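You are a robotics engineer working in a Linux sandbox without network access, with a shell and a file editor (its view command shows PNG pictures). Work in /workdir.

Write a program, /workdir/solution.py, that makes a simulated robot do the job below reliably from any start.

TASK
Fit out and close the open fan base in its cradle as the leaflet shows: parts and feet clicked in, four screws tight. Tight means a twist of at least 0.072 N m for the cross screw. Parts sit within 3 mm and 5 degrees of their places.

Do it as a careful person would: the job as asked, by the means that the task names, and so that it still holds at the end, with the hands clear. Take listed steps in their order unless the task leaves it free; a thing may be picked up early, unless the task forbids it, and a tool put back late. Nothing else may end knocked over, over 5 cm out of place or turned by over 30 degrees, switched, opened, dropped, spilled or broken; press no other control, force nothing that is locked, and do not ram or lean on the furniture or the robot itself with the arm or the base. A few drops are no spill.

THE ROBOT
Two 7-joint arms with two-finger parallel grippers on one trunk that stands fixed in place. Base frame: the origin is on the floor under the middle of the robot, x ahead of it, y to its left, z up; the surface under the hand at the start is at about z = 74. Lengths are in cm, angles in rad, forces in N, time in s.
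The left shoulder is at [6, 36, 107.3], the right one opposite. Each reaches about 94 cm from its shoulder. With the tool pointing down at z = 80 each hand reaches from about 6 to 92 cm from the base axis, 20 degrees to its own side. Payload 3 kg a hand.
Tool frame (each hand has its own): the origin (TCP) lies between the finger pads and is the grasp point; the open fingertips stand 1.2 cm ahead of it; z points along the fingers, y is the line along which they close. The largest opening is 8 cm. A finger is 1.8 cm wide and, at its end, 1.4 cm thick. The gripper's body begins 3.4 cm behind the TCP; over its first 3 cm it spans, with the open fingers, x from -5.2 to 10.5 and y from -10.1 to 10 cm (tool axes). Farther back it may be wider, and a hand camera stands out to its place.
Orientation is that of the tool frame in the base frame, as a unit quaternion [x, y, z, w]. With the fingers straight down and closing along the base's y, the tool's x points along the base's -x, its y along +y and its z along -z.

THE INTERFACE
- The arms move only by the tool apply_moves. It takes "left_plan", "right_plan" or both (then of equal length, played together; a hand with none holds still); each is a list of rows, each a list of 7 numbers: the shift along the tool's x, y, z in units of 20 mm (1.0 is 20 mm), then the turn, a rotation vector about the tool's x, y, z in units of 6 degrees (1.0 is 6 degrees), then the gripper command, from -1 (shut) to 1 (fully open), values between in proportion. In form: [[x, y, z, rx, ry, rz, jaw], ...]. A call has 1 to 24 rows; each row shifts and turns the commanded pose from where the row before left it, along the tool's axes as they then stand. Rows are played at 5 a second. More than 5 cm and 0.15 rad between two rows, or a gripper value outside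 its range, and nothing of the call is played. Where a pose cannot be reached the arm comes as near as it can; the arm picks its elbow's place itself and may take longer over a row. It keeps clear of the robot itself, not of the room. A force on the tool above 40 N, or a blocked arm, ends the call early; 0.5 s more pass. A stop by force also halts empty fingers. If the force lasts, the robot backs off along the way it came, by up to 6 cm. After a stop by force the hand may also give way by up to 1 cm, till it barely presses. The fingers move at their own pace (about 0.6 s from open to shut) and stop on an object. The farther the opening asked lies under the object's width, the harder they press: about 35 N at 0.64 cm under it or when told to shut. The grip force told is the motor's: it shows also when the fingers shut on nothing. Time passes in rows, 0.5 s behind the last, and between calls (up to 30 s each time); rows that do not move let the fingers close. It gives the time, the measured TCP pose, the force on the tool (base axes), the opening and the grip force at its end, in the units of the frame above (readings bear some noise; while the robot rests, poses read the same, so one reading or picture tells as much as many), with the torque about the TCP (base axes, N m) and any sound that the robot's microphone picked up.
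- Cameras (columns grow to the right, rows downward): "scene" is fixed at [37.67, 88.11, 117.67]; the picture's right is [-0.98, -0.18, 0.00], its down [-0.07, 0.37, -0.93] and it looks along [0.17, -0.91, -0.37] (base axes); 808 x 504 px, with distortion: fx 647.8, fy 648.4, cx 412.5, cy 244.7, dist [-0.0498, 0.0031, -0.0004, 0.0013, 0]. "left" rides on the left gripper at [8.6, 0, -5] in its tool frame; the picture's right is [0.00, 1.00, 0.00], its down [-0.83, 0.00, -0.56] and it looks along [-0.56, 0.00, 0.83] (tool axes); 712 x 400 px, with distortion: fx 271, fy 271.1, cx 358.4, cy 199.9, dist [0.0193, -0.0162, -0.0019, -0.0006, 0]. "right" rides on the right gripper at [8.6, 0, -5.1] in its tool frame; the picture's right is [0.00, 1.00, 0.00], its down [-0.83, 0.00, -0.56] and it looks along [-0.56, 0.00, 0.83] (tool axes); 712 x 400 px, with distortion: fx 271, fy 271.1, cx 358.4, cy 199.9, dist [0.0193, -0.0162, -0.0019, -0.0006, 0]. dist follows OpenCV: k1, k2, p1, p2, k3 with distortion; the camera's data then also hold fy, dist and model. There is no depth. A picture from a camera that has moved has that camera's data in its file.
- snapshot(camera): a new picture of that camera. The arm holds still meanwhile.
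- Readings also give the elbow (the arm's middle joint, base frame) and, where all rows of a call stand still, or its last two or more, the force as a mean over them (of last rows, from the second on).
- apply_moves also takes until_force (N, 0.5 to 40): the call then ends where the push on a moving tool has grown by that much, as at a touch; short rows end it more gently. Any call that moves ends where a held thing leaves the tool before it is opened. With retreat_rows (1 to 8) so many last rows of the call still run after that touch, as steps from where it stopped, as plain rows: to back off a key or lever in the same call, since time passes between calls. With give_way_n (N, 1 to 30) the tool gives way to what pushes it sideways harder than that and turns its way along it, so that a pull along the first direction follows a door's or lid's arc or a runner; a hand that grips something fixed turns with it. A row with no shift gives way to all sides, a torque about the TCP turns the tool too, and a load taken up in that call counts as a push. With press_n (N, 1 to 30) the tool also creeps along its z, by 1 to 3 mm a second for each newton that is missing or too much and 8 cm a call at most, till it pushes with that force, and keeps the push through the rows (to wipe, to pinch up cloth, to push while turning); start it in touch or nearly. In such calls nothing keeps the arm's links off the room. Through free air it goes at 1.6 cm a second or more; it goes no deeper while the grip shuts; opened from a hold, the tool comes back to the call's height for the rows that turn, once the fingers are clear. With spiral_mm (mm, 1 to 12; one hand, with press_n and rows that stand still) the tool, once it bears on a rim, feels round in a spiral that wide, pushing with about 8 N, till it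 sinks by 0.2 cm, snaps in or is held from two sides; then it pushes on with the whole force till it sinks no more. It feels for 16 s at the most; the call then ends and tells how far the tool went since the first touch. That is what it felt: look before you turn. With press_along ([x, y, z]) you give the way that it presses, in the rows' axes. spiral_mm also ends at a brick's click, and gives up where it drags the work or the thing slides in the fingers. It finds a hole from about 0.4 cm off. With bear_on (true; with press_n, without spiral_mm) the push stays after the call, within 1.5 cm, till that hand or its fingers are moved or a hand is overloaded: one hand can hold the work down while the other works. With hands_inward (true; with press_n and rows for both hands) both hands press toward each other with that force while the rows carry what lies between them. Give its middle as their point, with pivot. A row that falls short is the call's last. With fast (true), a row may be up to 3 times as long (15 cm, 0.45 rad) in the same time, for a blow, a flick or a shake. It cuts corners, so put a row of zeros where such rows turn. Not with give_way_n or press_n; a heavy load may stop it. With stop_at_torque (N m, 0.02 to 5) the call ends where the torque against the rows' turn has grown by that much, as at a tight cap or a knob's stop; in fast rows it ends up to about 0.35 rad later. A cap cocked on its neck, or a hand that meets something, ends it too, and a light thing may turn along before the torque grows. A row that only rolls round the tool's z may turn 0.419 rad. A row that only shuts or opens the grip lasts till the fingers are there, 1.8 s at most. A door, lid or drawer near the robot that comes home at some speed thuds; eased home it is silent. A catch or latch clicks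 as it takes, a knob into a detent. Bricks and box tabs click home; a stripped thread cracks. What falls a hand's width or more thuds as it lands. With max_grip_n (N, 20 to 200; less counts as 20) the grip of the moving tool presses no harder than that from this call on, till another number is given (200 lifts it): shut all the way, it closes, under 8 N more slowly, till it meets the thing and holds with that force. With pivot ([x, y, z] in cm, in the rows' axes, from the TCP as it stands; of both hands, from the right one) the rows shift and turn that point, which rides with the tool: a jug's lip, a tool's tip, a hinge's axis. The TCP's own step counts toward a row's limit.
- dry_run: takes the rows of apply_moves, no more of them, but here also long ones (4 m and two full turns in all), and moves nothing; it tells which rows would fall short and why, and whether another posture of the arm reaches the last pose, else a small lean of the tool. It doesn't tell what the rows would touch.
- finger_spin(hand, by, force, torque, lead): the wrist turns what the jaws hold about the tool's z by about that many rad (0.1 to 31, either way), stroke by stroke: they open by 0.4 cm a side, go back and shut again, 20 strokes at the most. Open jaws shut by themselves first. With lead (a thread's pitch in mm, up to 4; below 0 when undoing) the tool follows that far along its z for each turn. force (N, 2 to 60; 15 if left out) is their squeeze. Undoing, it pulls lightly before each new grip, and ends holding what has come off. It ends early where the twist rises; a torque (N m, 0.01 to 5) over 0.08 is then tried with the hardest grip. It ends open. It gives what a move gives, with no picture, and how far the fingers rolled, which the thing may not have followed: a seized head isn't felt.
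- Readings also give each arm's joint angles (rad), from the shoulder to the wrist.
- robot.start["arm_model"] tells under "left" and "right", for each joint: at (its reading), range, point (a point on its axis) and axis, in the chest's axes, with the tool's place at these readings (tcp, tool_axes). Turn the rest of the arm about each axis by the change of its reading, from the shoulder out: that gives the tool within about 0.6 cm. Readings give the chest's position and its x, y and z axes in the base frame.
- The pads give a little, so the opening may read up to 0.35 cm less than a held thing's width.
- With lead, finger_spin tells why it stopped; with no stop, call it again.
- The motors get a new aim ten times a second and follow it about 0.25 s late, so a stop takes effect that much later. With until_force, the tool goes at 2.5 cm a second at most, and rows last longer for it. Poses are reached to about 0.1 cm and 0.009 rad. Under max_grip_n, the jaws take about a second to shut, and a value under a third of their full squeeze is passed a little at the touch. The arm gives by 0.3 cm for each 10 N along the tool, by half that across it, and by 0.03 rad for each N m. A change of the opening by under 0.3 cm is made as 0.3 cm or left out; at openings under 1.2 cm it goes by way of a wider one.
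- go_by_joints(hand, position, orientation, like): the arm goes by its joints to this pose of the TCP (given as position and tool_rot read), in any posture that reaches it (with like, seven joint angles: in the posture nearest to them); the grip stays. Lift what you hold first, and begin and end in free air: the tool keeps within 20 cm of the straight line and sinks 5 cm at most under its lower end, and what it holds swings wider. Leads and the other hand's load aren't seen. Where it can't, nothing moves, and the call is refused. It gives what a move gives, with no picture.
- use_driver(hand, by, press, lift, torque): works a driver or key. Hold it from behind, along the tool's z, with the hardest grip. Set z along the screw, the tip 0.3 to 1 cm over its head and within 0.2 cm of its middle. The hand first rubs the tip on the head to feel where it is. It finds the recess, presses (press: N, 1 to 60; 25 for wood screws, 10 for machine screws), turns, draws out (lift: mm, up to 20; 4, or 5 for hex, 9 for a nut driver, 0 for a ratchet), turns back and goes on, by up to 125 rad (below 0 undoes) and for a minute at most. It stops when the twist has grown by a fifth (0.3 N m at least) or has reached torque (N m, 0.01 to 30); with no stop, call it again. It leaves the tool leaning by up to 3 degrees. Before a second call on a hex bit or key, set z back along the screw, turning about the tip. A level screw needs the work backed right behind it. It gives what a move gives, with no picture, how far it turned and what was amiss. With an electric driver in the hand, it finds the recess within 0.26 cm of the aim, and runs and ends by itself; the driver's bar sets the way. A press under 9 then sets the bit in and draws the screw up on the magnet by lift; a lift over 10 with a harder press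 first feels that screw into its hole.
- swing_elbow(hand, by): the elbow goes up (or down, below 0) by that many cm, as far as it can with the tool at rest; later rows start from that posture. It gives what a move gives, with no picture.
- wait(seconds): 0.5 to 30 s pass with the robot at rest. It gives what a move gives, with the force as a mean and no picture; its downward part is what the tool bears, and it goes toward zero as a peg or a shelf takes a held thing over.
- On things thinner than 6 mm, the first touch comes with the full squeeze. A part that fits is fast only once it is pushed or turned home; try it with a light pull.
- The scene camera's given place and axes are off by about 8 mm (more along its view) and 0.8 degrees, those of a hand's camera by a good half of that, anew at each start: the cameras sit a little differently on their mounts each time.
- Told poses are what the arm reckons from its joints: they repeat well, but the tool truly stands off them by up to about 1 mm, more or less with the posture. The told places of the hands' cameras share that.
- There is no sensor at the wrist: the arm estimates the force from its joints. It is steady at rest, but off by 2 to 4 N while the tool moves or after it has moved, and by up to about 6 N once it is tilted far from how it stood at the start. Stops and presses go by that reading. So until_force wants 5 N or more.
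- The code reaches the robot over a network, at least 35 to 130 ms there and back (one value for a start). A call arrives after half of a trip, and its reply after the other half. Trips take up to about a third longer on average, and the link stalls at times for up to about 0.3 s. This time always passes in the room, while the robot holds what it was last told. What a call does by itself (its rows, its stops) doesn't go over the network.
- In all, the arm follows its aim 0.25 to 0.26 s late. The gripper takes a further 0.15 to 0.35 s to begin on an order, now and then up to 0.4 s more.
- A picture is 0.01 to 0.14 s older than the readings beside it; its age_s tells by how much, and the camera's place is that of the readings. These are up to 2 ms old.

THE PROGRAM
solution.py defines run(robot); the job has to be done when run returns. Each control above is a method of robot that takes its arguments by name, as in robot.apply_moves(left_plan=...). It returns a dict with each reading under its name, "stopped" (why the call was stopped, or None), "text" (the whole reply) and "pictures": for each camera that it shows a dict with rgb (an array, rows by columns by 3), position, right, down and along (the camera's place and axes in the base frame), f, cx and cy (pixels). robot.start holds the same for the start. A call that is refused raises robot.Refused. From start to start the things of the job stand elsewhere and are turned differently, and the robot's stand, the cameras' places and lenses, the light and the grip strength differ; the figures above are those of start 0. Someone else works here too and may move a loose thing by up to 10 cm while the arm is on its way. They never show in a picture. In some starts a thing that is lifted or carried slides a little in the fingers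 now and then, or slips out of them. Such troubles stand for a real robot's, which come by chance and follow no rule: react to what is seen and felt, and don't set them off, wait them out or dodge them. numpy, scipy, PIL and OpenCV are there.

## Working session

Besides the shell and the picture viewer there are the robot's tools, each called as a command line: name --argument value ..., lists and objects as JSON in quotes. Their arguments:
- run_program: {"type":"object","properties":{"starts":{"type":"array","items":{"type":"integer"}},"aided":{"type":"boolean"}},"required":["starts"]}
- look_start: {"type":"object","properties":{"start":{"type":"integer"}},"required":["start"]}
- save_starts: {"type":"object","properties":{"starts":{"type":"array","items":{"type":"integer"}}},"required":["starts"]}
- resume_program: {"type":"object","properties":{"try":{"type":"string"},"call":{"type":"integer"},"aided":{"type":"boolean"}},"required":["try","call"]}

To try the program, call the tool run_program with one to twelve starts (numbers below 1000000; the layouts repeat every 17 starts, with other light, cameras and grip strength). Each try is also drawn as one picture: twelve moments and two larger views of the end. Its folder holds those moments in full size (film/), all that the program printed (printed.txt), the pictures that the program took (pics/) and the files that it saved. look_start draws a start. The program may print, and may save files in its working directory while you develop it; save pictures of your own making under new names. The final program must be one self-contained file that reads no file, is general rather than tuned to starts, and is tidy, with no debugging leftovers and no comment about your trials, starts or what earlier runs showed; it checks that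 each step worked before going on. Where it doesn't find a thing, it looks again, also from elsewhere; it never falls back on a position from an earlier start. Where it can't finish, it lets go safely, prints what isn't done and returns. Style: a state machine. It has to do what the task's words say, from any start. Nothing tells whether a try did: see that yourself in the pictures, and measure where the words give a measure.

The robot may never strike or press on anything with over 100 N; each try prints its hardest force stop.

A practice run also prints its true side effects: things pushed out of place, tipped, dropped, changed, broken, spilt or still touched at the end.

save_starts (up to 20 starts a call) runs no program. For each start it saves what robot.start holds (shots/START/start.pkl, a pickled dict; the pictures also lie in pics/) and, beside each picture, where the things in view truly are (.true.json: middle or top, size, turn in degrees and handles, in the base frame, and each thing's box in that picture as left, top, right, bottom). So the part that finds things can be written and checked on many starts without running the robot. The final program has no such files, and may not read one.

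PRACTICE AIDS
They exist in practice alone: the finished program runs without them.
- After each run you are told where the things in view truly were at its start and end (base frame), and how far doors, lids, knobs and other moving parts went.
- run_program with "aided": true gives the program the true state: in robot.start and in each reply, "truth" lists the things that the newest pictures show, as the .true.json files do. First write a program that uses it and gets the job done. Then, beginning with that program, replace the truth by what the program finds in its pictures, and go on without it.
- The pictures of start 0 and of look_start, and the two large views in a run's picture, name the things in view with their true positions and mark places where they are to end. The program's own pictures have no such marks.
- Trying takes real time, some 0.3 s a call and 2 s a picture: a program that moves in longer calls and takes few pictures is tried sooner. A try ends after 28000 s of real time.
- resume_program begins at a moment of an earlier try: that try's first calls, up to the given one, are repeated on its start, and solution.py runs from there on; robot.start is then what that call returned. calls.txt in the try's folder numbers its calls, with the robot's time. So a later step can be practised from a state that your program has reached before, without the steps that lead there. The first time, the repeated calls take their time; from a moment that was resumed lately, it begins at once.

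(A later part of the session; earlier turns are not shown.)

```bash
cd /workdir; cat dev/src/50_hands.py; cat dev/rec.py; cat dev/mk.sh
```

```text
# ---------------------------------------------------------------------------------- handling

NUDGES = np.vstack([np.zeros((2, 3)), ring(0.13, 0, 6)[[0, 3, 1, 4, 2, 5]], ring(0.25, 0, 2)])


class Bench:
    """What is known of the bench, and the ways of looking at and handling the things on it."""

    def __init__(self, robot):
        self.robot = robot
        self.arms = [Arm(robot, 'left'), Arm(robot, 'right')]
        self.cradle = self.base = None
        self.things = []                       # loose on the bench
        self.fitted = []                       # in the base, with poses in its frame
        self.lost = None                       # where a thing went missing
        self.blocker = None                    # a thing that has to be moved out of the way
        self.doubted = []                      # things that may no longer be where they were seen
        self.misses = []                       # grasps that failed
        self.maps = {}

    @property
    def carrier(self):
        return next((arm for arm in self.arms if arm.load), None)

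    def count(self, shape):
        return sum(thing.shape is shape for thing in self.fitted)

    def loose(self, shape):
        return [thing for thing in self.things if thing.shape is shape]

    def others(self, thing=None):
        """The other things, loose or fitted, but for the plate."""
        placed = [Thing(part.shape, self.base @ part.pose) for part in self.fitted]
        return [other for other in self.things + placed if other is not thing and other.shape is not PLATE]

    def free_holes(self, holes):
        free = [all(apart(part.pose.p, hole) > 1 for part in self.fitted) for hole in holes]
        return holes[free] + PLATE_TOP * UP

    def round_marks(self):
        return np.vstack([self.base(PLATE_HOLES), self.cradle(np.vstack([DOTS, SCREW_RACK, FOOT_RACK])),
                          *(plate.pose(PLATE_HOLES) for plate in self.loose(PLATE))])

    def ground(self, things=None):
        things = self.things if things is None else things
        key = self.cradle, self.base, *(thing.pose for thing in things + self.fitted)
        if key not in self.maps:
            solids = [s for thing in things for s in thing.solids]
            solids += [self.base(s) for part in self.fitted for s in part.solids]
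            self.maps = dict(list(self.maps.items())[-3:])
            self.maps[key] = Ground(self.cradle, self.count(PLATE), solids)
        return self.maps[key]

    def ground_round(self, thing):
        return self.ground([other for other in self.things if other is not thing])

    def support(self, shape):
        """What a thing of this shape may lie on."""
        return self.ground([] if shape is PLATE else self.loose(PLATE))

    def park(self, arm):
        if not arm.parked:
            arm.follow(arm.route(self.ground(), arm.rest, np.zeros(3), arm.jaw))
            arm.raise_elbow()
            arm.parked = True

    def travel(self, arm, pos, angles, opening=0.0):
        """Only one arm is over the bench at a time."""
        self.park(self.arms[arm is self.arms[0]])
        arm.parked, self.cradle = False, arm.cradle or self.cradle
        via = detour(self.cradle, arm.pos, pos) if arm.load and arm.load.shape.small else ()
        arm.follow(arm.route(self.ground(), pos, angles, opening, via), opening=opening)

    def look(self, arm, pos, angles):
        self.travel(arm, pos, angles, 0.0 if arm.load else 8.0)
        return arm.shoot()

    def look_down_at(self, arm, point, angles, distance):
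        pos = within_reach(arm, point - sight_line(angles, 0, -15) * distance - hand_rot(angles) @ CAMERA.p, angles)
        free = arm.headroom(self.ground(), pos, angles, 0.0 if arm.load else 8.0)
        return self.look(arm, pos + UP * max(0, 1 - free), angles)

    def look_closely(self, point, ground, zoom, used_yaws):
        """Pictures of a place from a side that has not been used yet; none if no hand gets there."""
        plans = [plan_looks(arm, ground, point, zoom, used_yaws) for arm in self.arms]
        cost, arm, stations, angles = min(plans, key=lambda plan: plan[0])
        used_yaws.append(angles[0])
        views = [self.look(arm, pos, angles) for pos in stations if cost < np.inf]
        for view in views:
            view.ground = ground
        return views

    def inspect(self, thing):
        """Measures a thing from close by, from a second side if need be. False if it is not there."""
        shape, yaws, first = thing.shape, [], None
        for _ in range(2):
            views = self.look_closely(thing.pose.p, self.ground_round(thing), 1 if shape.small else 1.7, yaws)
            if not views:
                break
            seen = identify(shape, views, self.support(shape), thing.pose.p, self.others(thing))
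            again = first and abs(wrap(yaws[1] - yaws[0])) > 50 and np.linalg.norm(first.pose.p - seen.pose.p) < 0.4
            if seen.score > SEEN or (again and seen.score + first.score > 0.7):
                thing.pose = Pose(seen.pose.p, rot('Z', seen.pose.yaw)) if seen.pose.tilt < 6 else seen.pose
                return True
            if seen.score < 0.3:
                break
            first = seen
        return False

    def confirm(self, thing):
        if not self.inspect(thing):
            self.things.remove(thing)
            self.lost = thing.pose.p
            raise Trouble(f'the {thing.shape.name} is not where it was')
        return thing

    def fetch(self, shape):
        """The handiest loose thing of a shape, freshly measured."""
        arm = min(self.arms, key=lambda arm: arm.parked)
        return self.confirm(min(self.loose(shape), key=lambda thing: thing.pose.tilt + apart(thing.pose.p, arm.shoulder)))

    def track_base(self, views):
        """The base has play in its cradle: finds it anew by its open holes. Gives how many were seen."""
        kind, holes = ('eye', self.free_holes(PLATE_HOLES)) if self.count(PLATE) else ('boss', BOSSES)
        sightings = find_spots(views, kind, self.base, holes, 0.9)
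        change, good = solve(lambda x: misses(sightings, slid(self.base, *x[:3]).moved(x[3] * UP)),
                             np.array([0.3, 0.3, 0.03, 0.02]))
        self.base = slid(self.base, *change[:3])
        return good

    def look_at_ends(self, arm, angles, reach, distance):
        ends = sorted(self.base([(0, reach, RIM_TOP), (0, -reach, RIM_TOP)]), key=lambda end: apart(end, arm.pos))
        return [self.look_down_at(arm, end, angles, distance) for end in ends]

    def measure_base(self, arm, angles):
        if not any(self.track_base(self.look_at_ends(arm, angles, 9.8, distance)) >= 3 for distance in (10.5, 14)):
            raise Trouble('the bosses of the base were not seen')

    def picks(self, thing, upright=True, arms=None):
        """The ways to take a thing. Those that are like a failed one cost more."""
        ground = self.ground_round(thing)
        return self.weighed([pick for arm in arms or self.arms for pick in plan_picks(arm, ground, thing, upright)])

    def weighed(self, picks):
        def alike(one, other):
            return apart(one.pos, other.pos) < 1.5 and abs(wrap(one.angles[0] - other.angles[0], 180)) < 35
        return [pick._replace(cost=pick.cost + 3 * sum(alike(pick, miss) for miss in self.misses)) for pick in picks]

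    def take(self, thing, pick):
        arm, shape, pose = pick.arm, thing.shape, thing.pose
        self.misses.append(pick)
        self.travel(arm, pick.pos + 2.5 * UP, pick.angles, pick.opening)
        view = arm.shoot()
        view.ground = self.ground_round(thing)
        if view.shows(pose(shape.points)).mean() > 0.6:
            seen = recheck(shape, [view], pose, (0.12, 0.12, 0.01, 0.05, 0.05, 0.5))
            if seen.score < 0.25:
                raise Trouble(f'the {shape.name} has moved')
            pose = seen.pose if seen.score > SEEN else pose
        tool = pose @ pick.hold.inv()
        arm.settle(tool.p + 2.5 * UP, hand_angles(tool.R, pick.angles[0]))
        arm.touch(2.5, force=8)
        if arm.tool.p[2] > tool.p[2] + 0.3:
            self.doubted = [other for other in self.things if other is not thing and other.covers(pose.p, 13)]
            raise Trouble(f'the fingers met something on their way to the {shape.name}')
        if arm.tool.p[2] > tool.p[2] + 0.15:
            arm.go(at_height(arm.pos, arm.tool.p[2] + 0.05))
        off = tool.R.T @ (tool.p - arm.tool.p)
        arm.grip(max(pick.width + 0.3, 1.3), max(pick.width - 0.1, 1.3), 0.0)
        if arm.width < 0.3 or (pick.lean is not None and abs(arm.width - pick.width) > 0.15 + 0.06 * pick.width):
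            arm.grip(pick.opening)
            raise Trouble(f'the fingers did not get hold of the {shape.name}')
        self.misses.pop()
        self.things.remove(thing)
        arm.pick, arm.load = pick._replace(width=arm.width), Thing(shape, pick.hold.moved(off * [1, 0, 1]))
        arm.rise(1.5, step=0.5)

    def let_go(self, arm):
        self.things.append(Thing(arm.load.shape, arm.tool @ arm.load.pose))
        arm.release()

    def set_down(self, arm, pos, angles):
        """Lowers the load till it bears. A screwdriver that meets the bench tip first turns in the fingers."""
        lowest = (Pose(pos, hand_rot(angles)) @ arm.load.pose)(arm.load.shape.corners)[:, 2].min()
        height = (1.5 if arm.load.shape.small else 2.5) + max(0, TABLE - lowest)
        self.travel(arm, pos + height * UP, angles)
        arm.touch(height + 1.0, force=11 if arm.load.shape is DRIVER else 6)
        self.let_go(arm)

    def sight(self, arm, mouth, height, back):
        """A picture with the load held above and behind an opening."""
        pos, angles = arm.placing(mouth)
        pos = pos + rot('Z', angles[0]) @ [back, 0, height]
        return self.look(arm, pos + UP * max(0, 0.2 - self.ground().room(pos, angles, arm.width)), angles)

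    def offer(self, arm, mouth, nudge=(0, 0, 0)):
        """Lowers the load's tip into an opening till it touches. Gives how deep it went.

        The mouth is the pose of the tip at the opening's top.
        """
        pos, angles = arm.placing(mouth)
        arm.settle(pos + 0.35 * UP + rot('Z', angles[0]) @ nudge, angles)
        arm.touch(1.6)
        return mouth.p[2] - arm.tip[2]

    def plain_spots(self, hole, yaw, radius):
        """Spots round a hole, and how cluttered each is, with the strip behind it as a hand at some yaw sees it."""
        spots = hole + np.vstack([ring(distance, 0, 16) for distance in (1.5, 2.5, 3.5)])
        ahead = rot('Z', yaw)[:, 0]
        patches = spots[:, None] + np.vstack([ring(0.3, 0, 12), ring(radius, 0, 24), ring(0.6, 0, 6) + ahead,
                                              ring(0.6, 0, 6) + 2 * ahead])
        uneven = np.abs(self.ground().gap(patches)) > 0.05
        marked = apart(patches[:, :, None], self.round_marks()).min(-1) < 0.7
        return spots, np.mean(uneven | marked, axis=1) + apart(spots, hole) / 100

    def probe(self, arm, mouth):
        """Learns how the load sits in the fingers: its tip touches a plain spot, and is then looked at against it."""
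        pos, angles = arm.placing(mouth)
        spots, clutter = self.plain_spots(mouth.p, angles[0], 0.5 + arm.load.shape.width / 2)
        places = pos + spots - mouth.p
        cost = clutter + ramp(self.ground().room(places, angles, arm.width, 1), 0.5, -0.5)
        self.travel(arm, places[cost.argmin()] + UP, angles)
        if not arm.touch(1.8, force=5):
            raise Trouble(f'the {arm.load.shape.name} sits too deep in the fingers')
        arm.tip_is_at(mouth.p[2])
        arm.rise(0.6)
        arm.load = follow_load(arm.load, arm.pick.hold, arm.shoot(), height_known=True)

    def stick_in(self, arm, hole, turn, depth):
        """Puts a screw or a foot into a hole of the plate or the rack. A foot has to click."""
        in_plate, pushes = hole[2] > HOLDER_TOP, 0

        def expected():
            return Pose((self.base if in_plate else arm.cradle)(hole), turn)
        for nudge in NUDGES:
            self.probe(arm, expected())
            view = self.sight(arm, expected(), 0.5, 0.55 + arm.load.shape.width / 2)
            if in_plate:
                self.track_base([view])
            seen = find_spot(view, 'eye' if in_plate else 'hole', Pose(), expected().p, 0.45)
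            sunk = self.offer(arm, expected() if seen is None else Pose(seen, turn), nudge)
            if sunk > depth and arm.load.shape is FOOT:
                arm.push_home()
                pushes += 1
            if arm.clicked or (sunk > depth and arm.load.shape is SCREW):
                return
            arm.rise(1.6)
            if pushes == 2:
                break
        raise Trouble(f'the {arm.load.shape.name} did not go into its hole')

    def plan_racking(self, picks, ground, thing=None):
        """A way to stand a screw in a free hole of the rack, or None."""
        free = [hole for hole in self.cradle(SCREW_RACK)
                if all(apart(hole, other.pose.p) > (0.5 if other is thing else 2.5) for other in self.things)]
        return plan_move(picks, ground, SCREW, np.array(free) - 0.2 * UP, most_lean=66) if free else None

    def rack(self, move):
        hole = SCREW_RACK[apart(self.cradle(SCREW_RACK), move.spot).argmin()]
        self.stick_in(move.pick.arm, hole, move.turn, 0.15)
        self.things.append(Thing(SCREW, Pose(self.cradle(hole) + 0.1 * UP)))
        move.pick.arm.release()

    def shift(self, thing):
        """Moves a thing to where it is out of the way and easier to take, and turns it toward upright."""
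        ground = self.ground_round(thing)
        move = self.plan_racking(self.picks(thing), ground, thing) if thing.shape is SCREW else None
        if move:
            self.take(thing, move.pick)
            return self.rack(move)
        picks = self.picks(thing, thing.pose.tilt < 6)
        if thing.shape.small:
            picks += self.weighed([pick for arm in self.arms for pick in plan_scoops(arm, ground, thing)])
        move = plan_move(picks, ground, thing.shape, free_spots(self.cradle, ground, thing))
        if move:
            self.take(thing, move.pick)
            return self.set_down(move.pick.arm, move.pos, move.angles)
        self.blame_neighbour(thing)

    def blame_neighbour(self, thing):
        near = [other for other in self.things
                if other is not thing and other.shape.small and apart(other.pose.p, thing.pose.p) < 12]
        self.blocker = min(near, key=lambda other: apart(other.pose.p, thing.pose.p), default=None)
        raise Trouble(f'no hand can take the {thing.shape.name}')


# ---- dev recorder
import pickle as _pk, sys as _sys, time as _time, traceback as _tb
np.set_printoptions(precision=2,suppress=True,linewidth=200)
_LOG=[]; _F=[None]; _J=[None]; _N=[0]; _T=[0.]
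def log(*a):
    if _F[0] is None: _F[0]=open('log.txt','w')
    print('%d t%.0f'%(_N[0],_T[0]),*['%.2f'%x if isinstance(x,float) else x for x in a],file=_F[0],flush=True)
def ps(p): return '%s r%s'%(p.p,Rotation.from_matrix(p.R).as_euler('ZYX',degrees=True).round(1))
def hs(p): return '%s z%s'%(p.p,np.degrees([np.arctan2(p.R[0,2],-p.R[2,2]),p.R[1,2]]).round(1))
def wrapm(cls,name,after,before=None):
    f=cls[name] if isinstance(cls,dict) else getattr(cls,name)
    def g(*a,**k):
        if before: before(*a,**k)
        r=f(*a,**k)
        if after: after(r,*a,**k)
        return r
    g.__name__=name
    if isinstance(cls,dict): cls[name]=g
    else: setattr(cls,name,g)
def _shot(v,self):
    _N[0]+=1; v.n=_N[0]
    fr=_sys._getframe(2); names=[]
    while fr: names.append(fr.f_code.co_name); fr=fr.f_back
    J=_J[0]
    _LOG.append(dict(n=_N[0],side=self.side,tag=[n for n in names if n not in('g','<listcomp>','look')][:3],reply={k:x for k,x in self.reply.items() if k not in('pictures','text','arm_model','truth')},mount=np.r_[self.mount.p,Rotation.from_matrix(self.mount.R).as_rotvec()],skew=self.skew,told=v.told.p,jaw=self.jaw,
        load=self.load and (self.load.shape.name,self.load.pose.p,self.load.pose.R),base=J and J.base and (J.base.p,J.base.R),cradle=J and J.cradle and (J.cradle.p,J.cradle.R)))
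    _pk.dump(_LOG,open('views.pkl','wb'))
wrapm(Arm,'shoot',_shot)
class _Robot:
    def __init__(s,r): s.r=r; s.start=dict(r.start); s.Refused=r.Refused; s.snapshot=r.snapshot
    def swing_elbow(s,**o):
        try: r=s.r.swing_elbow(**o)
        except Exception as e: log('  elbow refused',e); raise
        _N[0]+=1; log('  elbow',r[o['hand']+'_elbow']); return r
    def apply_moves(s,**o):
        r=s.r.apply_moves(**o); _N[0]+=1; _T[0]=r['t']
        h=[l for l in r['text'].splitlines() if 'heard' in l or 'since the first' in l or 'out of reach' in l]
        if h or (r['stopped'] and ('until_force' not in o or 'left the' in r['stopped'])): log('  !',h,r['stopped'])
        return r
st=lambda a:'%s tcp %s tip %s F%s M%s w%.2f'%(a.side[0],a.tool.p,a.load and a.tip,a.read('force').round(1),a.read('moment'),a.width)
wrapm(Arm,'touch',lambda r,a,*x,**k:log('  touch',r,st(a)))
wrapm(Arm,'press',lambda r,a,*x,**k:log('  press',r,st(a)))
wrapm(Arm,'settle',lambda r,a,p,an:log('  settle',a.tool.p,'err',a.tool.p-p,np.round(an,1)))
wrapm(Arm,'roll',lambda r,a,t:t>0 and log('  roll',st(a)))
wrapm(Bench,'inspect',lambda r,b,t:log(' inspect',t.shape.name,r,ps(t.pose),'tilt %.0f'%t.pose.tilt))
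wrapm(Bench,'track_base',lambda r,b,v:log(' base',[x.n for x in v],r,b.base.p[:2],'%.1f'%b.base.yaw))
wrapm(globals(),'plan_move',lambda m,*a,**k:log(' plan',_who(),m and '%s cost %.1f lean %s spin %d pick %s %s open %.1f hold %s -> %s %s tilt %.0f'%(m.pick.arm.side[0],m.cost,m.pick.lean,m.pick.spin,m.pick.pos,m.pick.angles.round(),m.pick.opening,m.pick.hold.p,m.spot.round(1),m.angles.round(),Pose(R=m.turn).tilt)))
wrapm(Bench,'take',lambda r,b,t,p:log(' took',t.shape.name,p.arm.width,hs(p.arm.load.pose)))
wrapm(Bench,'offer',lambda r,b,a,m,*x,**k:log(' offer',m.p,'sunk',float(r)))
G_=globals()
wrapm(G_,'plan_swivel',lambda r,*a:log(' swivel',r,'to',a[-1]))
def _who(): return _sys._getframe(3).f_code.co_name
wrapm(G_,'identify',lambda r,s,v,*a,**k:log('  locate',[x.n for x in v],float(r.score)))
wrapm(G_,'follow_driver',lambda r,l,v:log('  driver',v.n,float(r.score),'lean %.1f -> %.1f'%(lean_of(l.pose),lean_of(r.pose)),'pads',r.pose.inv()(PADS),'roll %.1f'%np.degrees(r.pose.R[1,2])))
wrapm(G_,'recheck',lambda r,s,v,p,*a,**k:log('  recheck',_who(),[x.n for x in v],s.name,float(r.score),'d',r.pose.p-p.p,ps(r.pose)))
wrapm(G_,'follow_load',lambda r,l,v,*a,**k:log('  load',float(r.score),hs(l.pose),'->',hs(r.pose),'SLID' if np.linalg.norm(r.pose.p-l.pose.p)>.2 else ''))
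wrapm(G_,'find_spot',lambda r,v,k,f,p,rad:_who() in('stick_in',) and log('  spot',v.n,k,None if r is None else r-f(p)))
wrapm(Survey,'find',lambda r,s,sh,n,*k:n and log(' found',sh.name,n,[(round(float(t.score),2),t.pose.p.round(1).tolist()) for t in r[:n+3]]))
_SH={s.name:s for s in STOCK}
class _P(_pk.Pickler):
    def persistent_id(s,o):
        if isinstance(o,Shape): return ('s',o.name)
        if isinstance(o,Arm): return ('a',o.side)
        if isinstance(o,Pose): return ('p',o.p.tolist(),o.R.tolist())
        if isinstance(o,Thing): return ('t',id(o),dict(o.__dict__))
        if isinstance(o,Pick): return ('k',tuple(o))
        if isinstance(o,Move): return ('m',tuple(o))
def _state(J,state,*a):
    if a: return
    _J[0]=J; log('STATE',state.__name__,'cpu %.0f'%_time.process_time())
    d={k:v for k,v in J.__dict__.items() if k not in('arms','maps','failures','robot')}
    _P(open('state%d.pkl'%_N[0],'wb')).dump((d,[{k:v for k,v in a.__dict__.items() if k not in('robot','reply')} for a in J.arms]))
wrapm(Job,'attempt',None,_state)
wrapm(Job,'recover',None,lambda J,t:log('TROUBLE',t,[st(a) for a in J.arms if not a.parked]))
RESUME=MODE=None; SEED=0; CHANCE={'capacitor':.7,'switch':.7,'terminal block':.7,'plate':.7,'screw':.6,'screwdriver':1}
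def run(robot):
    robot=_Robot(robot)
    try:
        if RESUME:
            s0=_pk.loads(__import__('base64').b64decode(RESUME[2])); robot.start={**s0,**{k:v for k,v in robot.start.items() if k!='pictures'}}
            import base64,io
            J=Job.__new__(Job); Bench.__init__(J,robot); J.failures=collections.Counter(); memo={}
            class U(_pk.Unpickler):
                def persistent_load(s,i):
                    if i[0]=='t':
                        t=memo.setdefault(i[1],Thing.__new__(Thing)); t.__dict__.update(i[2]); return t
                    return _SH[i[1]] if i[0]=='s' else J.arms[i[1]=='right'] if i[0]=='a' else Pose(i[1],np.array(i[2])) if i[0]=='p' else (Pick if i[0]=='k' else Move)(*i[1])
            d,A=U(io.BytesIO(base64.b64decode(RESUME[1]))).load(); J.__dict__.update(d); _N[0]=RESUME[0]
            for a,x in zip(J.arms,A): a.__dict__.update(x)
        else: J=Job(robot)
        if MODE=='drop':
            rng=np.random.default_rng(int(1e4*robot.start['left_position'][0])+SEED); done=set()
            def doom(r,b,t,p):
                if t.shape is not FOOT and rng.random()<CHANCE[t.shape.name] and not(b.dropped and b.dropped[-1]==t.shape): p.arm.doomed=True; b.dropped.append(t.shape)
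            wrapm(Bench,'take',doom); J.dropped=[]; play=Arm.play
            def dplay(a,rows,**o):
                if getattr(a,'doomed',0) and a.load and len(rows)>6:
                    a.doomed=False; k=int(rng.integers(1,len(rows)-3)); log(' DROP at row',k,'of',len(rows)); L=a.load; a.load=None
                    play(a,rows[:k]+[r[:6]+[min(a.width+2,8)] for r in rows[k:k+3]]+[[0]*6+[min(a.width+2,8)]]); a.sync(); a.rise(2); a.grip(0.0); a.load=L
                    raise Slip('dropped '+L.shape.name)
                return play(a,rows,**o)
            Arm.play=dplay
            def run_down(s):
                s.screws[s.screws.index('loose')]='down'; s.dropped.append(None)
            def tighten(s):
                if abs(s.carrier.lean)>8: return s.swivel(s.carrier,0)
                s.screws=['tight']*4
            def fit_foot(s): s.fitted.append(Thing(FOOT,Pose()))
            Job.tighten=tighten; Job.run_down=run_down; Job.fit_foot=fit_foot; Job.lacking=lambda s,sh:max(0,STOCK[sh]-s.count(sh)-len(s.loose(sh))); G_['MOST_FAILURES']=3
        if MODE in('feet','onlyfeet'):
            for sh in list(POCKETS): del POCKETS[sh]
            J.screws=['down' if MODE=='feet' else 'tight']+['tight']*3
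            def tighten(s):
                if abs(s.carrier.lean)>8: return s.swivel(s.carrier,0)
                s.screws=['tight']*4
            Job.tighten=tighten
        J.run(); log('END',[t.shape.name for t in J.fitted],J.screws); print('END',len(J.fitted),J.screws,'t %.0f'%_T[0])
    except Exception: log(_tb.format_exc()); print(_tb.format_exc()[-600:])
#!/bin/bash
# mk.sh [final | RUNDIR CALL]
cd /workdir/dev
if [ "$1" = final ]; then cat src/*.py > ../solution.py; exit; fi
cat src/*.py rec.py > ../solution.py
if [ -n "$2" ]; then echo "RESUME=($2,'$(base64 -w0 ../runs/$1/state$2.pkl)','$(python -c "
import pickle,base64
s=pickle.load(open('/workdir/shots/0/start.pkl','rb'))
print(base64.b64encode(pickle.dumps({'arm_model':s['arm_model'],'chest position':s['chest position'],'pictures':{h:{'position':[0,0,0]} for h in('left','right')}})).decode())")')" >> ../solution.py; fi
python -c "exec(open('/workdir/solution.py').read())"
```

```bash
cd /workdir; cat dev/src/00_head.py dev/src/30_arm.py
```

```text
"""Fits out and closes the fan base: three parts, the plate, four screws, three feet.

Lengths are in cm and angles in degrees. The file has five layers: the shapes of the things,
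seeing, moving, planning, and the state machine that does the job.
"""
import collections
import contextlib
import copy

import cv2
import numpy as np
from scipy.optimize import least_squares
from scipy.spatial import ConvexHull
from scipy.spatial.transform import Rotation

# ---------------------------------------------------------------------------------- geometry

UP = np.array([0.0, 0.0, 1.0])


def unit(v):
    return v / np.maximum(np.linalg.norm(v, axis=-1, keepdims=True), 1e-9)


def dot(a, b):
    return np.sum(a * b, axis=-1)


def wrap(angle, period=360.0):
    return (angle + period / 2) % period - period / 2


def heading(v):
    return np.degrees(np.arctan2(v[..., 1], v[..., 0]))


def apart(a, b):
    """The level distance between two points."""
    return np.linalg.norm((np.asarray(a) - b)[..., :2], axis=-1)


def at_height(point, z):
    return np.array([point[0], point[1], z])


def rot(axes, *angles):
    return Rotation.from_euler(axes, angles, degrees=True).as_matrix().reshape(3, 3)


def ring(radius, z, count=32):
    a = np.arange(count) * 2 * np.pi / count
    return np.c_[radius * np.cos(a), radius * np.sin(a), np.full(count, z)]


def lattice(*axes):
    """All combinations of the given values, one a row."""
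    return np.stack(np.meshgrid(*axes, indexing='ij'), -1).reshape(-1, len(axes)).astype(float)


def span(low, high, step):
    return np.linspace(low, high, int(np.ceil(abs(high - low) / step - 1e-6)) + 1)


class Pose:
    """A rigid placement. Calling it carries points from its own frame to the outer one."""

    def __init__(self, p=(0, 0, 0), R=None):
        self.p = np.array(p, float)
        self.R = np.eye(3) if R is None else R

    @classmethod
    def level(cls, x, y, yaw, z=0.0):
        return cls((x, y, z), rot('Z', yaw))

    def __call__(self, points):
        return np.asarray(points, float) @ self.R.T + self.p

    def __matmul__(self, other):
        return Pose(self(other.p), self.R @ other.R)

    def inv(self):
        return Pose(-self.p @ self.R, self.R.T)

    def moved(self, shift=(0, 0, 0), turn=(0, 0, 0)):
        """Shifted, and turned about its own origin by a rotation vector (outer axes, rad)."""
        return Pose(self.p + shift, cv2.Rodrigues(np.array(turn, float))[0] @ self.R)

    @property
    def yaw(self):
        return heading(self.R[:, 0])

    @property
    def tilt(self):
        return np.degrees(np.arccos(np.clip(self.R[2, 2], -1, 1)))


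class Trouble(Exception):
    """A step did not work; it may be tried again."""


class Slip(Trouble):
    """A hand has lost its load."""


# ---------------------------------------------------------------------------------- moving

def hand_rot(angles):
    """The tool's axes for (yaw, pitch, roll). All zero: fingers down, camera toward the robot.

    A positive pitch lowers the camera's side of the hand.
    """
    turn = Rotation.from_euler('ZXY', np.asarray(angles, float)[..., [0, 2, 1]] * [1, 1, -1], degrees=True)
    return turn.as_matrix() * [-1, 1, -1]


def hand_angles(R, near_yaw):
    a = Rotation.from_matrix(R * [-1, 1, -1]).as_euler('ZXY', degrees=True)[..., [0, 2, 1]] * [1, -1, 1]
    a[..., 0] = near_yaw + wrap(a[..., 0] - near_yaw)
    return a


def finger_points(width):
    """Points on the fingers' outside, in the tool frame."""
    across = span(-0.9, 0.9, 0.6)
    one = np.vstack([lattice(across, span(0, 1.45, 0.5), [1.2]), lattice([-0.9, 0.9], [0, 1.5], [0.4, -0.6]),
                     lattice([-1, 0, 1], [2.1], [-1.6]), lattice([-1, 0, 1], [2.7], [-2.8])]) + [0, width / 2, 0]
    return np.vstack([one, one * [1, -1, 1]])


PADS = np.array([0, 0, 0.3])                                       # the middle between the pads
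STROKE = 264                                                       # how far the wrist turns a screw at one go
HAND_POINTS = np.vstack([
    lattice([-1.8, 0, 1.8], span(-10.1, 10.1, 1.5), [-3.4]),       # palm
    lattice([-3.2, 3.2], span(-10.1, 10.1, 3), [-8]),
    lattice([-3.4, -5.3], [-2, 0, 2], [-4.4]),                     # box behind the palm
    lattice([4, 6.5], [-2.3, 0, 2.3], [-5]),                       # camera on its bracket
    lattice([8.5, 10.5], [-2.3, 0, 2.3], [-3.5]),
    lattice([11.8], [-2.3, 2.3], [-5.6]),
    ring(4.6, -12, 8), ring(6, -18, 8), ring(6, -26, 8)])          # wrist


class Ground:
    """Heights of all that stands on the bench, on a grid round the cradle."""
    CELL = 0.1
    CORNER = np.array([-45.0, -75.0])
    SIZE = (950, 1350)
    MARGINS = (0.1, 0.5, 1.2)

    def __init__(self, cradle, closed=False, solids=()):
        self.to_cradle = cradle.inv()
        heights = np.full(self.SIZE, TABLE, np.float32)
        x = self.CORNER[0] + self.CELL * np.arange(self.SIZE[0])[:, None]
        y = self.CORNER[1] + self.CELL * np.arange(self.SIZE[1])[None, :]
        for edge, low, high in LEAFLETS:
            heights += np.clip((x - edge) * 1.5, 0, 28) * ((low < y) & (y < high))
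        self.paint(heights, FIXTURES + ([PLATE_EDGE + PLATE_TOP * UP] if closed else HOLLOW))
        solids = sorted(map(self.to_cradle, solids), key=lambda points: points[:, 2].max())
        heights = np.maximum(heights, self.paint(np.zeros_like(heights), solids))
        sizes = [2 * round(m / self.CELL) + 1 for m in self.MARGINS]
        self.maps = [cv2.dilate(heights, cv2.getStructuringElement(cv2.MORPH_ELLIPSE, (n, n))) for n in sizes]

    def paint(self, heights, solids):
        for points in solids:
            hull = cv2.convexHull(np.round((points[:, 1::-1] - self.CORNER[::-1]) / self.CELL).astype(np.int32))
            cv2.fillConvexPoly(heights, hull, float(points[:, 2].max()))
        return heights

    def gap(self, points, margin=0):
        """How high the points are above what is under them, widened by one of the MARGINS."""
        cell = np.round((self.to_cradle(points)[..., :2] - self.CORNER) / self.CELL).astype(int)
        cell = np.clip(cell, 0, np.array(self.SIZE) - 1)
        return points[..., 2] - self.maps[margin][cell[..., 0], cell[..., 1]]

    def clearance(self, points, pos, R, margin):
        return self.gap(points @ np.swapaxes(R, -1, -2) + pos[..., None, :], margin).min(-1)

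    def room(self, pos, angles, width, margin=0):
        """Free height under a hand; its body is given a wider berth than its fingers."""
        R = hand_rot(angles)
        return np.minimum(self.clearance(finger_points(width), pos, R, margin),
                          self.clearance(HAND_POINTS, pos, R, min(margin + 1, 2)) - 0.2)


class Arm:
    """One arm. It keeps the commanded pose, since the robot takes steps from that."""
    UPPER, FORE, WRIST, FLANGE = 32.66, 39.28, 8.8, 20.7
    REACH = 71.0

    def __init__(self, robot, side):
        self.robot, self.side = robot, side
        self.sign = 1 if side == 'left' else -1
        model = robot.start['arm_model'][side]
        self.shoulder = np.add(robot.start['chest position'], model['point'][0])
        self.twist_range = np.sort(self.sign * np.degrees(model['range'][6]))
        self.rest, self.other_rest = lattice([38], [50 * self.sign, -50 * self.sign], [108])
        self.reply = robot.start
        self.angles = np.zeros(3)
        self.jaw = 8.0
        self.parked = False
        self.heard = ''                        # the sounds since it last went to touch something
        self.idle_twists = [0.0]               # what the upright hand has read while it turned nothing
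        self.cradle = None                     # the cradle's place as this arm reckons it
        self.pick = None                       # its last grasp
        self.load = None                       # the thing in the hand, with its pose in the tool frame
        self.mount = Pose()                    # how the camera sits off its told place
        self.gain = np.ones(3, np.float32)     # the camera's colour balance
        self.skew = robot.start['pictures'][side]['position'] - self.tool(CAMERA.p)
        self.sync()

    def read(self, name):
        return np.array(self.reply[f'{self.side}_{name}'], float)

    @property
    def tool(self):
        return Pose(self.read('position'), Rotation.from_quat(self.read('tool_rot')).as_matrix())

    @property
    def width(self):
        return float(self.read('width'))

    def sync(self):
        self.pos, self.angles = self.tool.p, hand_angles(self.tool.R, self.angles[0])

    def posture(self, pos, angles):
        """Spare reach (cm), spare turn of the last joint, wrist bend and wrist centre."""
        R = hand_rot(angles)
        z = R[..., 2]
        flange = pos - self.FLANGE * z
        forearm = unit((flange - self.shoulder) * [1, 1, 0])
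        for _ in range(3):
            back = -unit(forearm - z * dot(forearm, z)[..., None])
            wrist = flange + self.WRIST * back
            line = wrist - self.shoulder
            length = np.linalg.norm(line, axis=-1)
            cosine = (length ** 2 + self.FORE ** 2 - self.UPPER ** 2) / (2 * length * self.FORE)
            slope = np.arcsin(line[..., 2] / length) - np.arccos(np.clip(cosine, -1, 1)) - 0.212
            forearm = unit(line * [1, 1, 0]) * np.cos(slope)[..., None] + UP * np.sin(slope)[..., None]
        rough = np.asarray(angles)[..., 0] - heading(line)
        twist = rough + wrap(np.degrees(np.arctan2(dot(back, R[..., 1]), dot(back, R[..., 0]))) - rough)
        spare = np.minimum(twist - self.twist_range[0], self.twist_range[1] - twist)
        bend = np.degrees(np.arccos(np.clip(dot(forearm, z), -1, 1)))
        downward = dot(unit(np.cross(forearm, z)), unit(np.cross(UP, forearm))) > -0.45
        return np.minimum(self.REACH - length, length - 24), spare, np.where(downward, bend, -bend), wrist

    def reaches(self, pos, angles, spare_turn=8):
        reach, turn, bend, wrist = self.posture(pos, angles)
        clear = np.minimum(apart(pos, self.other_rest), apart(wrist, self.other_rest)) > 28
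        return (reach > 0) & (turn > spare_turn) & (bend > 10) & (wrist[..., 2] > TABLE + 11) & clear

    def unwound(self, pos, angles):
        """The same orientation, with the yaw counted so that the last joint can take it."""
        middle = heading(pos - self.shoulder) + self.twist_range.mean()
        angles = np.array(angles, float)
        angles[..., 0] = middle + wrap(angles[..., 0] - middle)
        return angles

    def placing(self, tip):
        """The pose of the hand that brings the lower tip of its load to a pose."""
        tool = tip @ (self.load.pose @ Pose(self.load.shape.tip)).inv()
        return tool.p, self.unwound(tool.p, hand_angles(tool.R, 0))

    @property
    def tip(self):
        return self.tool(self.load.pose(self.load.shape.tip))

    def tip_is_at(self, height):
        self.load.pose = self.load.pose.moved(self.tool.R[2] * (height - self.tip[2]))

    @property
    def lean(self):
        return lean_of(self.load.pose)

    def play(self, rows, **options):
        """Plays rows of (shift in cm, turn in degrees, opening in cm). True if none was cut short."""
        rows = np.array(rows, float) / [2, 2, 2, 6, 6, 6, 4] - [0, 0, 0, 0, 0, 0, 1]
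        for first in range(0, len(rows), 24):
            plan = {self.side + '_plan': rows[first:first + 24].tolist()}
            self.reply = self.robot.apply_moves(**plan, **options)
            self.heard += ''.join(line for line in self.reply['text'].splitlines() if 'heard' in line)
            if 'press_n' not in options and self.tool.tilt > 168:
                self.idle_twists.append(self.read('moment')[2])
            if self.load and ('left the tool' in (self.reply['stopped'] or '') or self.width < 0.25):
                self.sync()
                raise Slip(f'the {self.load.shape.name} slipped from the fingers')
            if self.reply['stopped'] or 'out of reach' in self.reply['text']:
                return False
        return True

    def rows(self, path, step=4.5):
        """Rows that lead through the poses (position, angles) of a path."""
        rows, last = [], np.r_[self.pos, self.angles]
        for pos, angles in path:
            goal = np.r_[pos, angles]
            count = max(np.linalg.norm(goal[:3] - last[:3]) / step, np.linalg.norm(goal[3:] - last[3:]) / 8, 1)
            poses = np.linspace(last, goal, int(np.ceil(count)) + 1)
            R = hand_rot(poses[:, 3:])
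            shifts = np.einsum('nij,ni->nj', R[:-1], np.diff(poses[:, :3], axis=0))
            turns = Rotation.from_matrix(R[:-1].transpose(0, 2, 1) @ R[1:]).as_rotvec(degrees=True)
            rows += [[*shift, *turn, self.jaw] for shift, turn in zip(shifts, turns)]
            last = goal
        return rows

    def follow(self, path, step=4.5, opening=0.0):
        """Goes along a path, or back again if stopped. The fingers take a new opening between its first and last leg."""
        rows = self.rows(path, step)
        if opening and opening != self.jaw:
            first, last = len(self.rows(path[:1], step)), len(self.rows(path[:-1], step))
            rows[last:last] = [[0] * 7] * (first + 6 - last)
            rows[first:] = [row[:6] + [opening] for row in rows[first:]]
            self.jaw = opening
        if not self.play(rows):
            why, way = self.reply['stopped'] or 'out of reach', [(self.pos, self.angles), *path]
            self.sync()
            done = np.argmin([np.linalg.norm(np.r_[pos - self.pos, (angles - self.angles) / 3]) for pos, angles in way])
            self.play(self.rows(way[:max(done, 1)][::-1], step))
            self.sync()
            raise Trouble(f'the {self.side} arm stopped: {why}')
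        self.pos, self.angles = (np.array(v, float) for v in path[-1])

    def go(self, pos, angles=None, step=4.5):
        self.follow([(pos, self.angles if angles is None else angles)], step)

    def rise(self, height, step=4.5):
        """Goes straight up, and takes up the commanded pose anew if pressing has shifted it."""
        self.go(self.pos + height * UP, step=step)
        off = Rotation.from_matrix(self.tool.R.T @ hand_rot(self.angles)).magnitude()
        if np.linalg.norm(self.tool.p - self.pos) > 0.2 or off > 0.012:
            self.sync()

    def settle(self, pos, angles):
        """Goes to a pose nearby, and mends what the arm misses it by."""
        for _ in range(4):
            self.go(pos, angles, step=1.0)
            off = Rotation.from_matrix(self.tool.R.T @ hand_rot(angles)).magnitude()
            if np.linalg.norm(self.tool.p - pos) < 0.05 and off < 0.004:
                return
            self.sync()

    def touch(self, depth, force=6):
        """Goes down till it meets something, by some depth at most. True if it did."""
        goal, self.heard = self.pos - depth * UP, ''
        self.play(self.rows([(goal, self.angles)], step=0.15), until_force=force)
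        self.pos = goal
        if self.reply['stopped']:
            self.sync()
        return bool(self.reply['stopped'])

    def press(self, force, count, turn=(0, 0, 0), **options):
        """Presses straight down through some rows that may turn the tool."""
        self.play([[0, 0, 0, *turn, self.jaw]] * count, press_n=force, press_along=(-self.tool.R[2]).tolist(), **options)
        self.sync()

    @property
    def clicked(self):
        return 'snap' in self.heard or 'click' in self.heard

    def push_home(self):
        """Presses the load into its seat and eases off again."""
        for force in (26, 30):
            self.press(force, 8)
            if self.clicked:
                break
        self.press(3, 4)

    def roll(self, turn):
        """Turns the upright hand about its own axis, clockwise as seen from above. True if it got there."""
        steps = np.diff(span(0, turn, 22.1))
        self.angles = self.angles - [turn / 2, 0, 0]
        if not len(steps) or self.play([[0, 0, 0, 0, 0, step, self.jaw] for step in steps]):
            self.angles = self.angles - [turn / 2, 0, 0]
            return True
        self.sync()
        return False

    def stroke(self, yaw):
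        """From a yaw on, turns the screw between the fingertips by one stroke. True if they kept hold of it."""
        if not self.roll(self.angles[0] - yaw):
            return False
        self.grip(0.0)
        held = 0.65 < self.width < 1.0 and self.roll(STROKE)
        self.grip(1.8)
        return held

    def grip(self, *openings):
        """Takes the fingers through some openings, one after the other."""
        self.jaw = openings[-1]
        self.play([[0, 0, 0, 0, 0, 0, opening] for opening in (*openings, self.jaw)])

    def release(self):
        """Opens the hand a little and lifts it clear. What pops out of its seat at that is pushed home again."""
        spare = 1.2 if self.load.shape is DRIVER else 0.6
        self.load, self.heard = None, ''
        self.grip(max(self.width + spare, 1.4))
        self.rise(3.2, step=1.0)
        if 'pop' in self.heard:
            self.grip(0.0)
            self.touch(3.2)
            self.push_home()
            self.rise(3.2, step=1.0)

    def raise_elbow(self):
        with contextlib.suppress(self.robot.Refused):
            self.reply = self.robot.swing_elbow(hand=self.side, by=30)
            self.sync()

    def route(self, ground, pos, angles, opening, via=()):
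        """A path to a pose that arches over what is in the way and stays within reach.

        A load is kept low, but for the screwdriver, which may droop and catch.
        """
        corners = np.array([self.pos, *via, pos], float)
        droops = self.load and self.load.shape is DRIVER
        if self.load:
            corners[:, 2] = self.pos[2] if droops else corners[:, 2].min()
        lengths = np.r_[0, np.cumsum(np.linalg.norm(np.diff(corners, axis=0), axis=1) + 1e-6)]
        turn = np.subtract(angles, self.angles)
        t = np.linspace(0, 1, int(max(lengths[-1] / (2.5 if self.load else 4), np.linalg.norm(turn) / 7.5)) + 2)
        points = np.column_stack([np.interp(t * lengths[-1], lengths, c) for c in corners.T])
        points[[0, -1]] = self.pos, pos
        turns = self.angles + t[:, None] * turn
        inner = np.minimum(t, 1 - t)
        if abs(turn[0]) > 40:
            turns[:, 1:] *= np.clip(1 - inner / 0.35, 0, 1)[:, None]
        berth = np.clip(0.25 * lengths[-1] + 0.04 * np.abs(turn).sum(), 0.3, 4 if droops else 1.6)
        for _ in range(3):
            needed = np.pad(points[:, 2] + berth - self.headroom(ground, points, turns, opening), 1, mode='edge')
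            points[:, 2] = np.max([points[:, 2], needed[:-2], needed[1:-1], needed[2:]], axis=0)
            short = np.maximum(0, -self.posture(points, turns)[0]) * (inner > 0) * (apart(points, self.shoulder) > 50)
            points -= unit((points - self.shoulder) * [1, 1, 0]) * short[:, None]
        return list(zip(points, turns)) + [(pos, angles)]

    def headroom(self, ground, pos, angles, opening):
        free = np.min([ground.room(pos, angles, width, 2) for width in span(self.width, opening or self.width, 3)], axis=0)
        if self.load:
            free = np.minimum(free, ground.clearance(self.load.pose(self.load.shape.points), pos, hand_rot(angles), 2))
        return free

    def shoot(self):
        return View(self.robot.snapshot(camera=self.side)['pictures'][self.side], self)
```

```bash
cd /workdir/dev; ./mk.sh; echo "MODE='drop'" >> ../solution.py; python lint.py 2>&1 | tail -5; tail -2 ../solution.py
```

```text
2024 lines; long: []
    except Exception: log(_tb.format_exc()); print(_tb.format_exc()[-600:])
MODE='drop'
```

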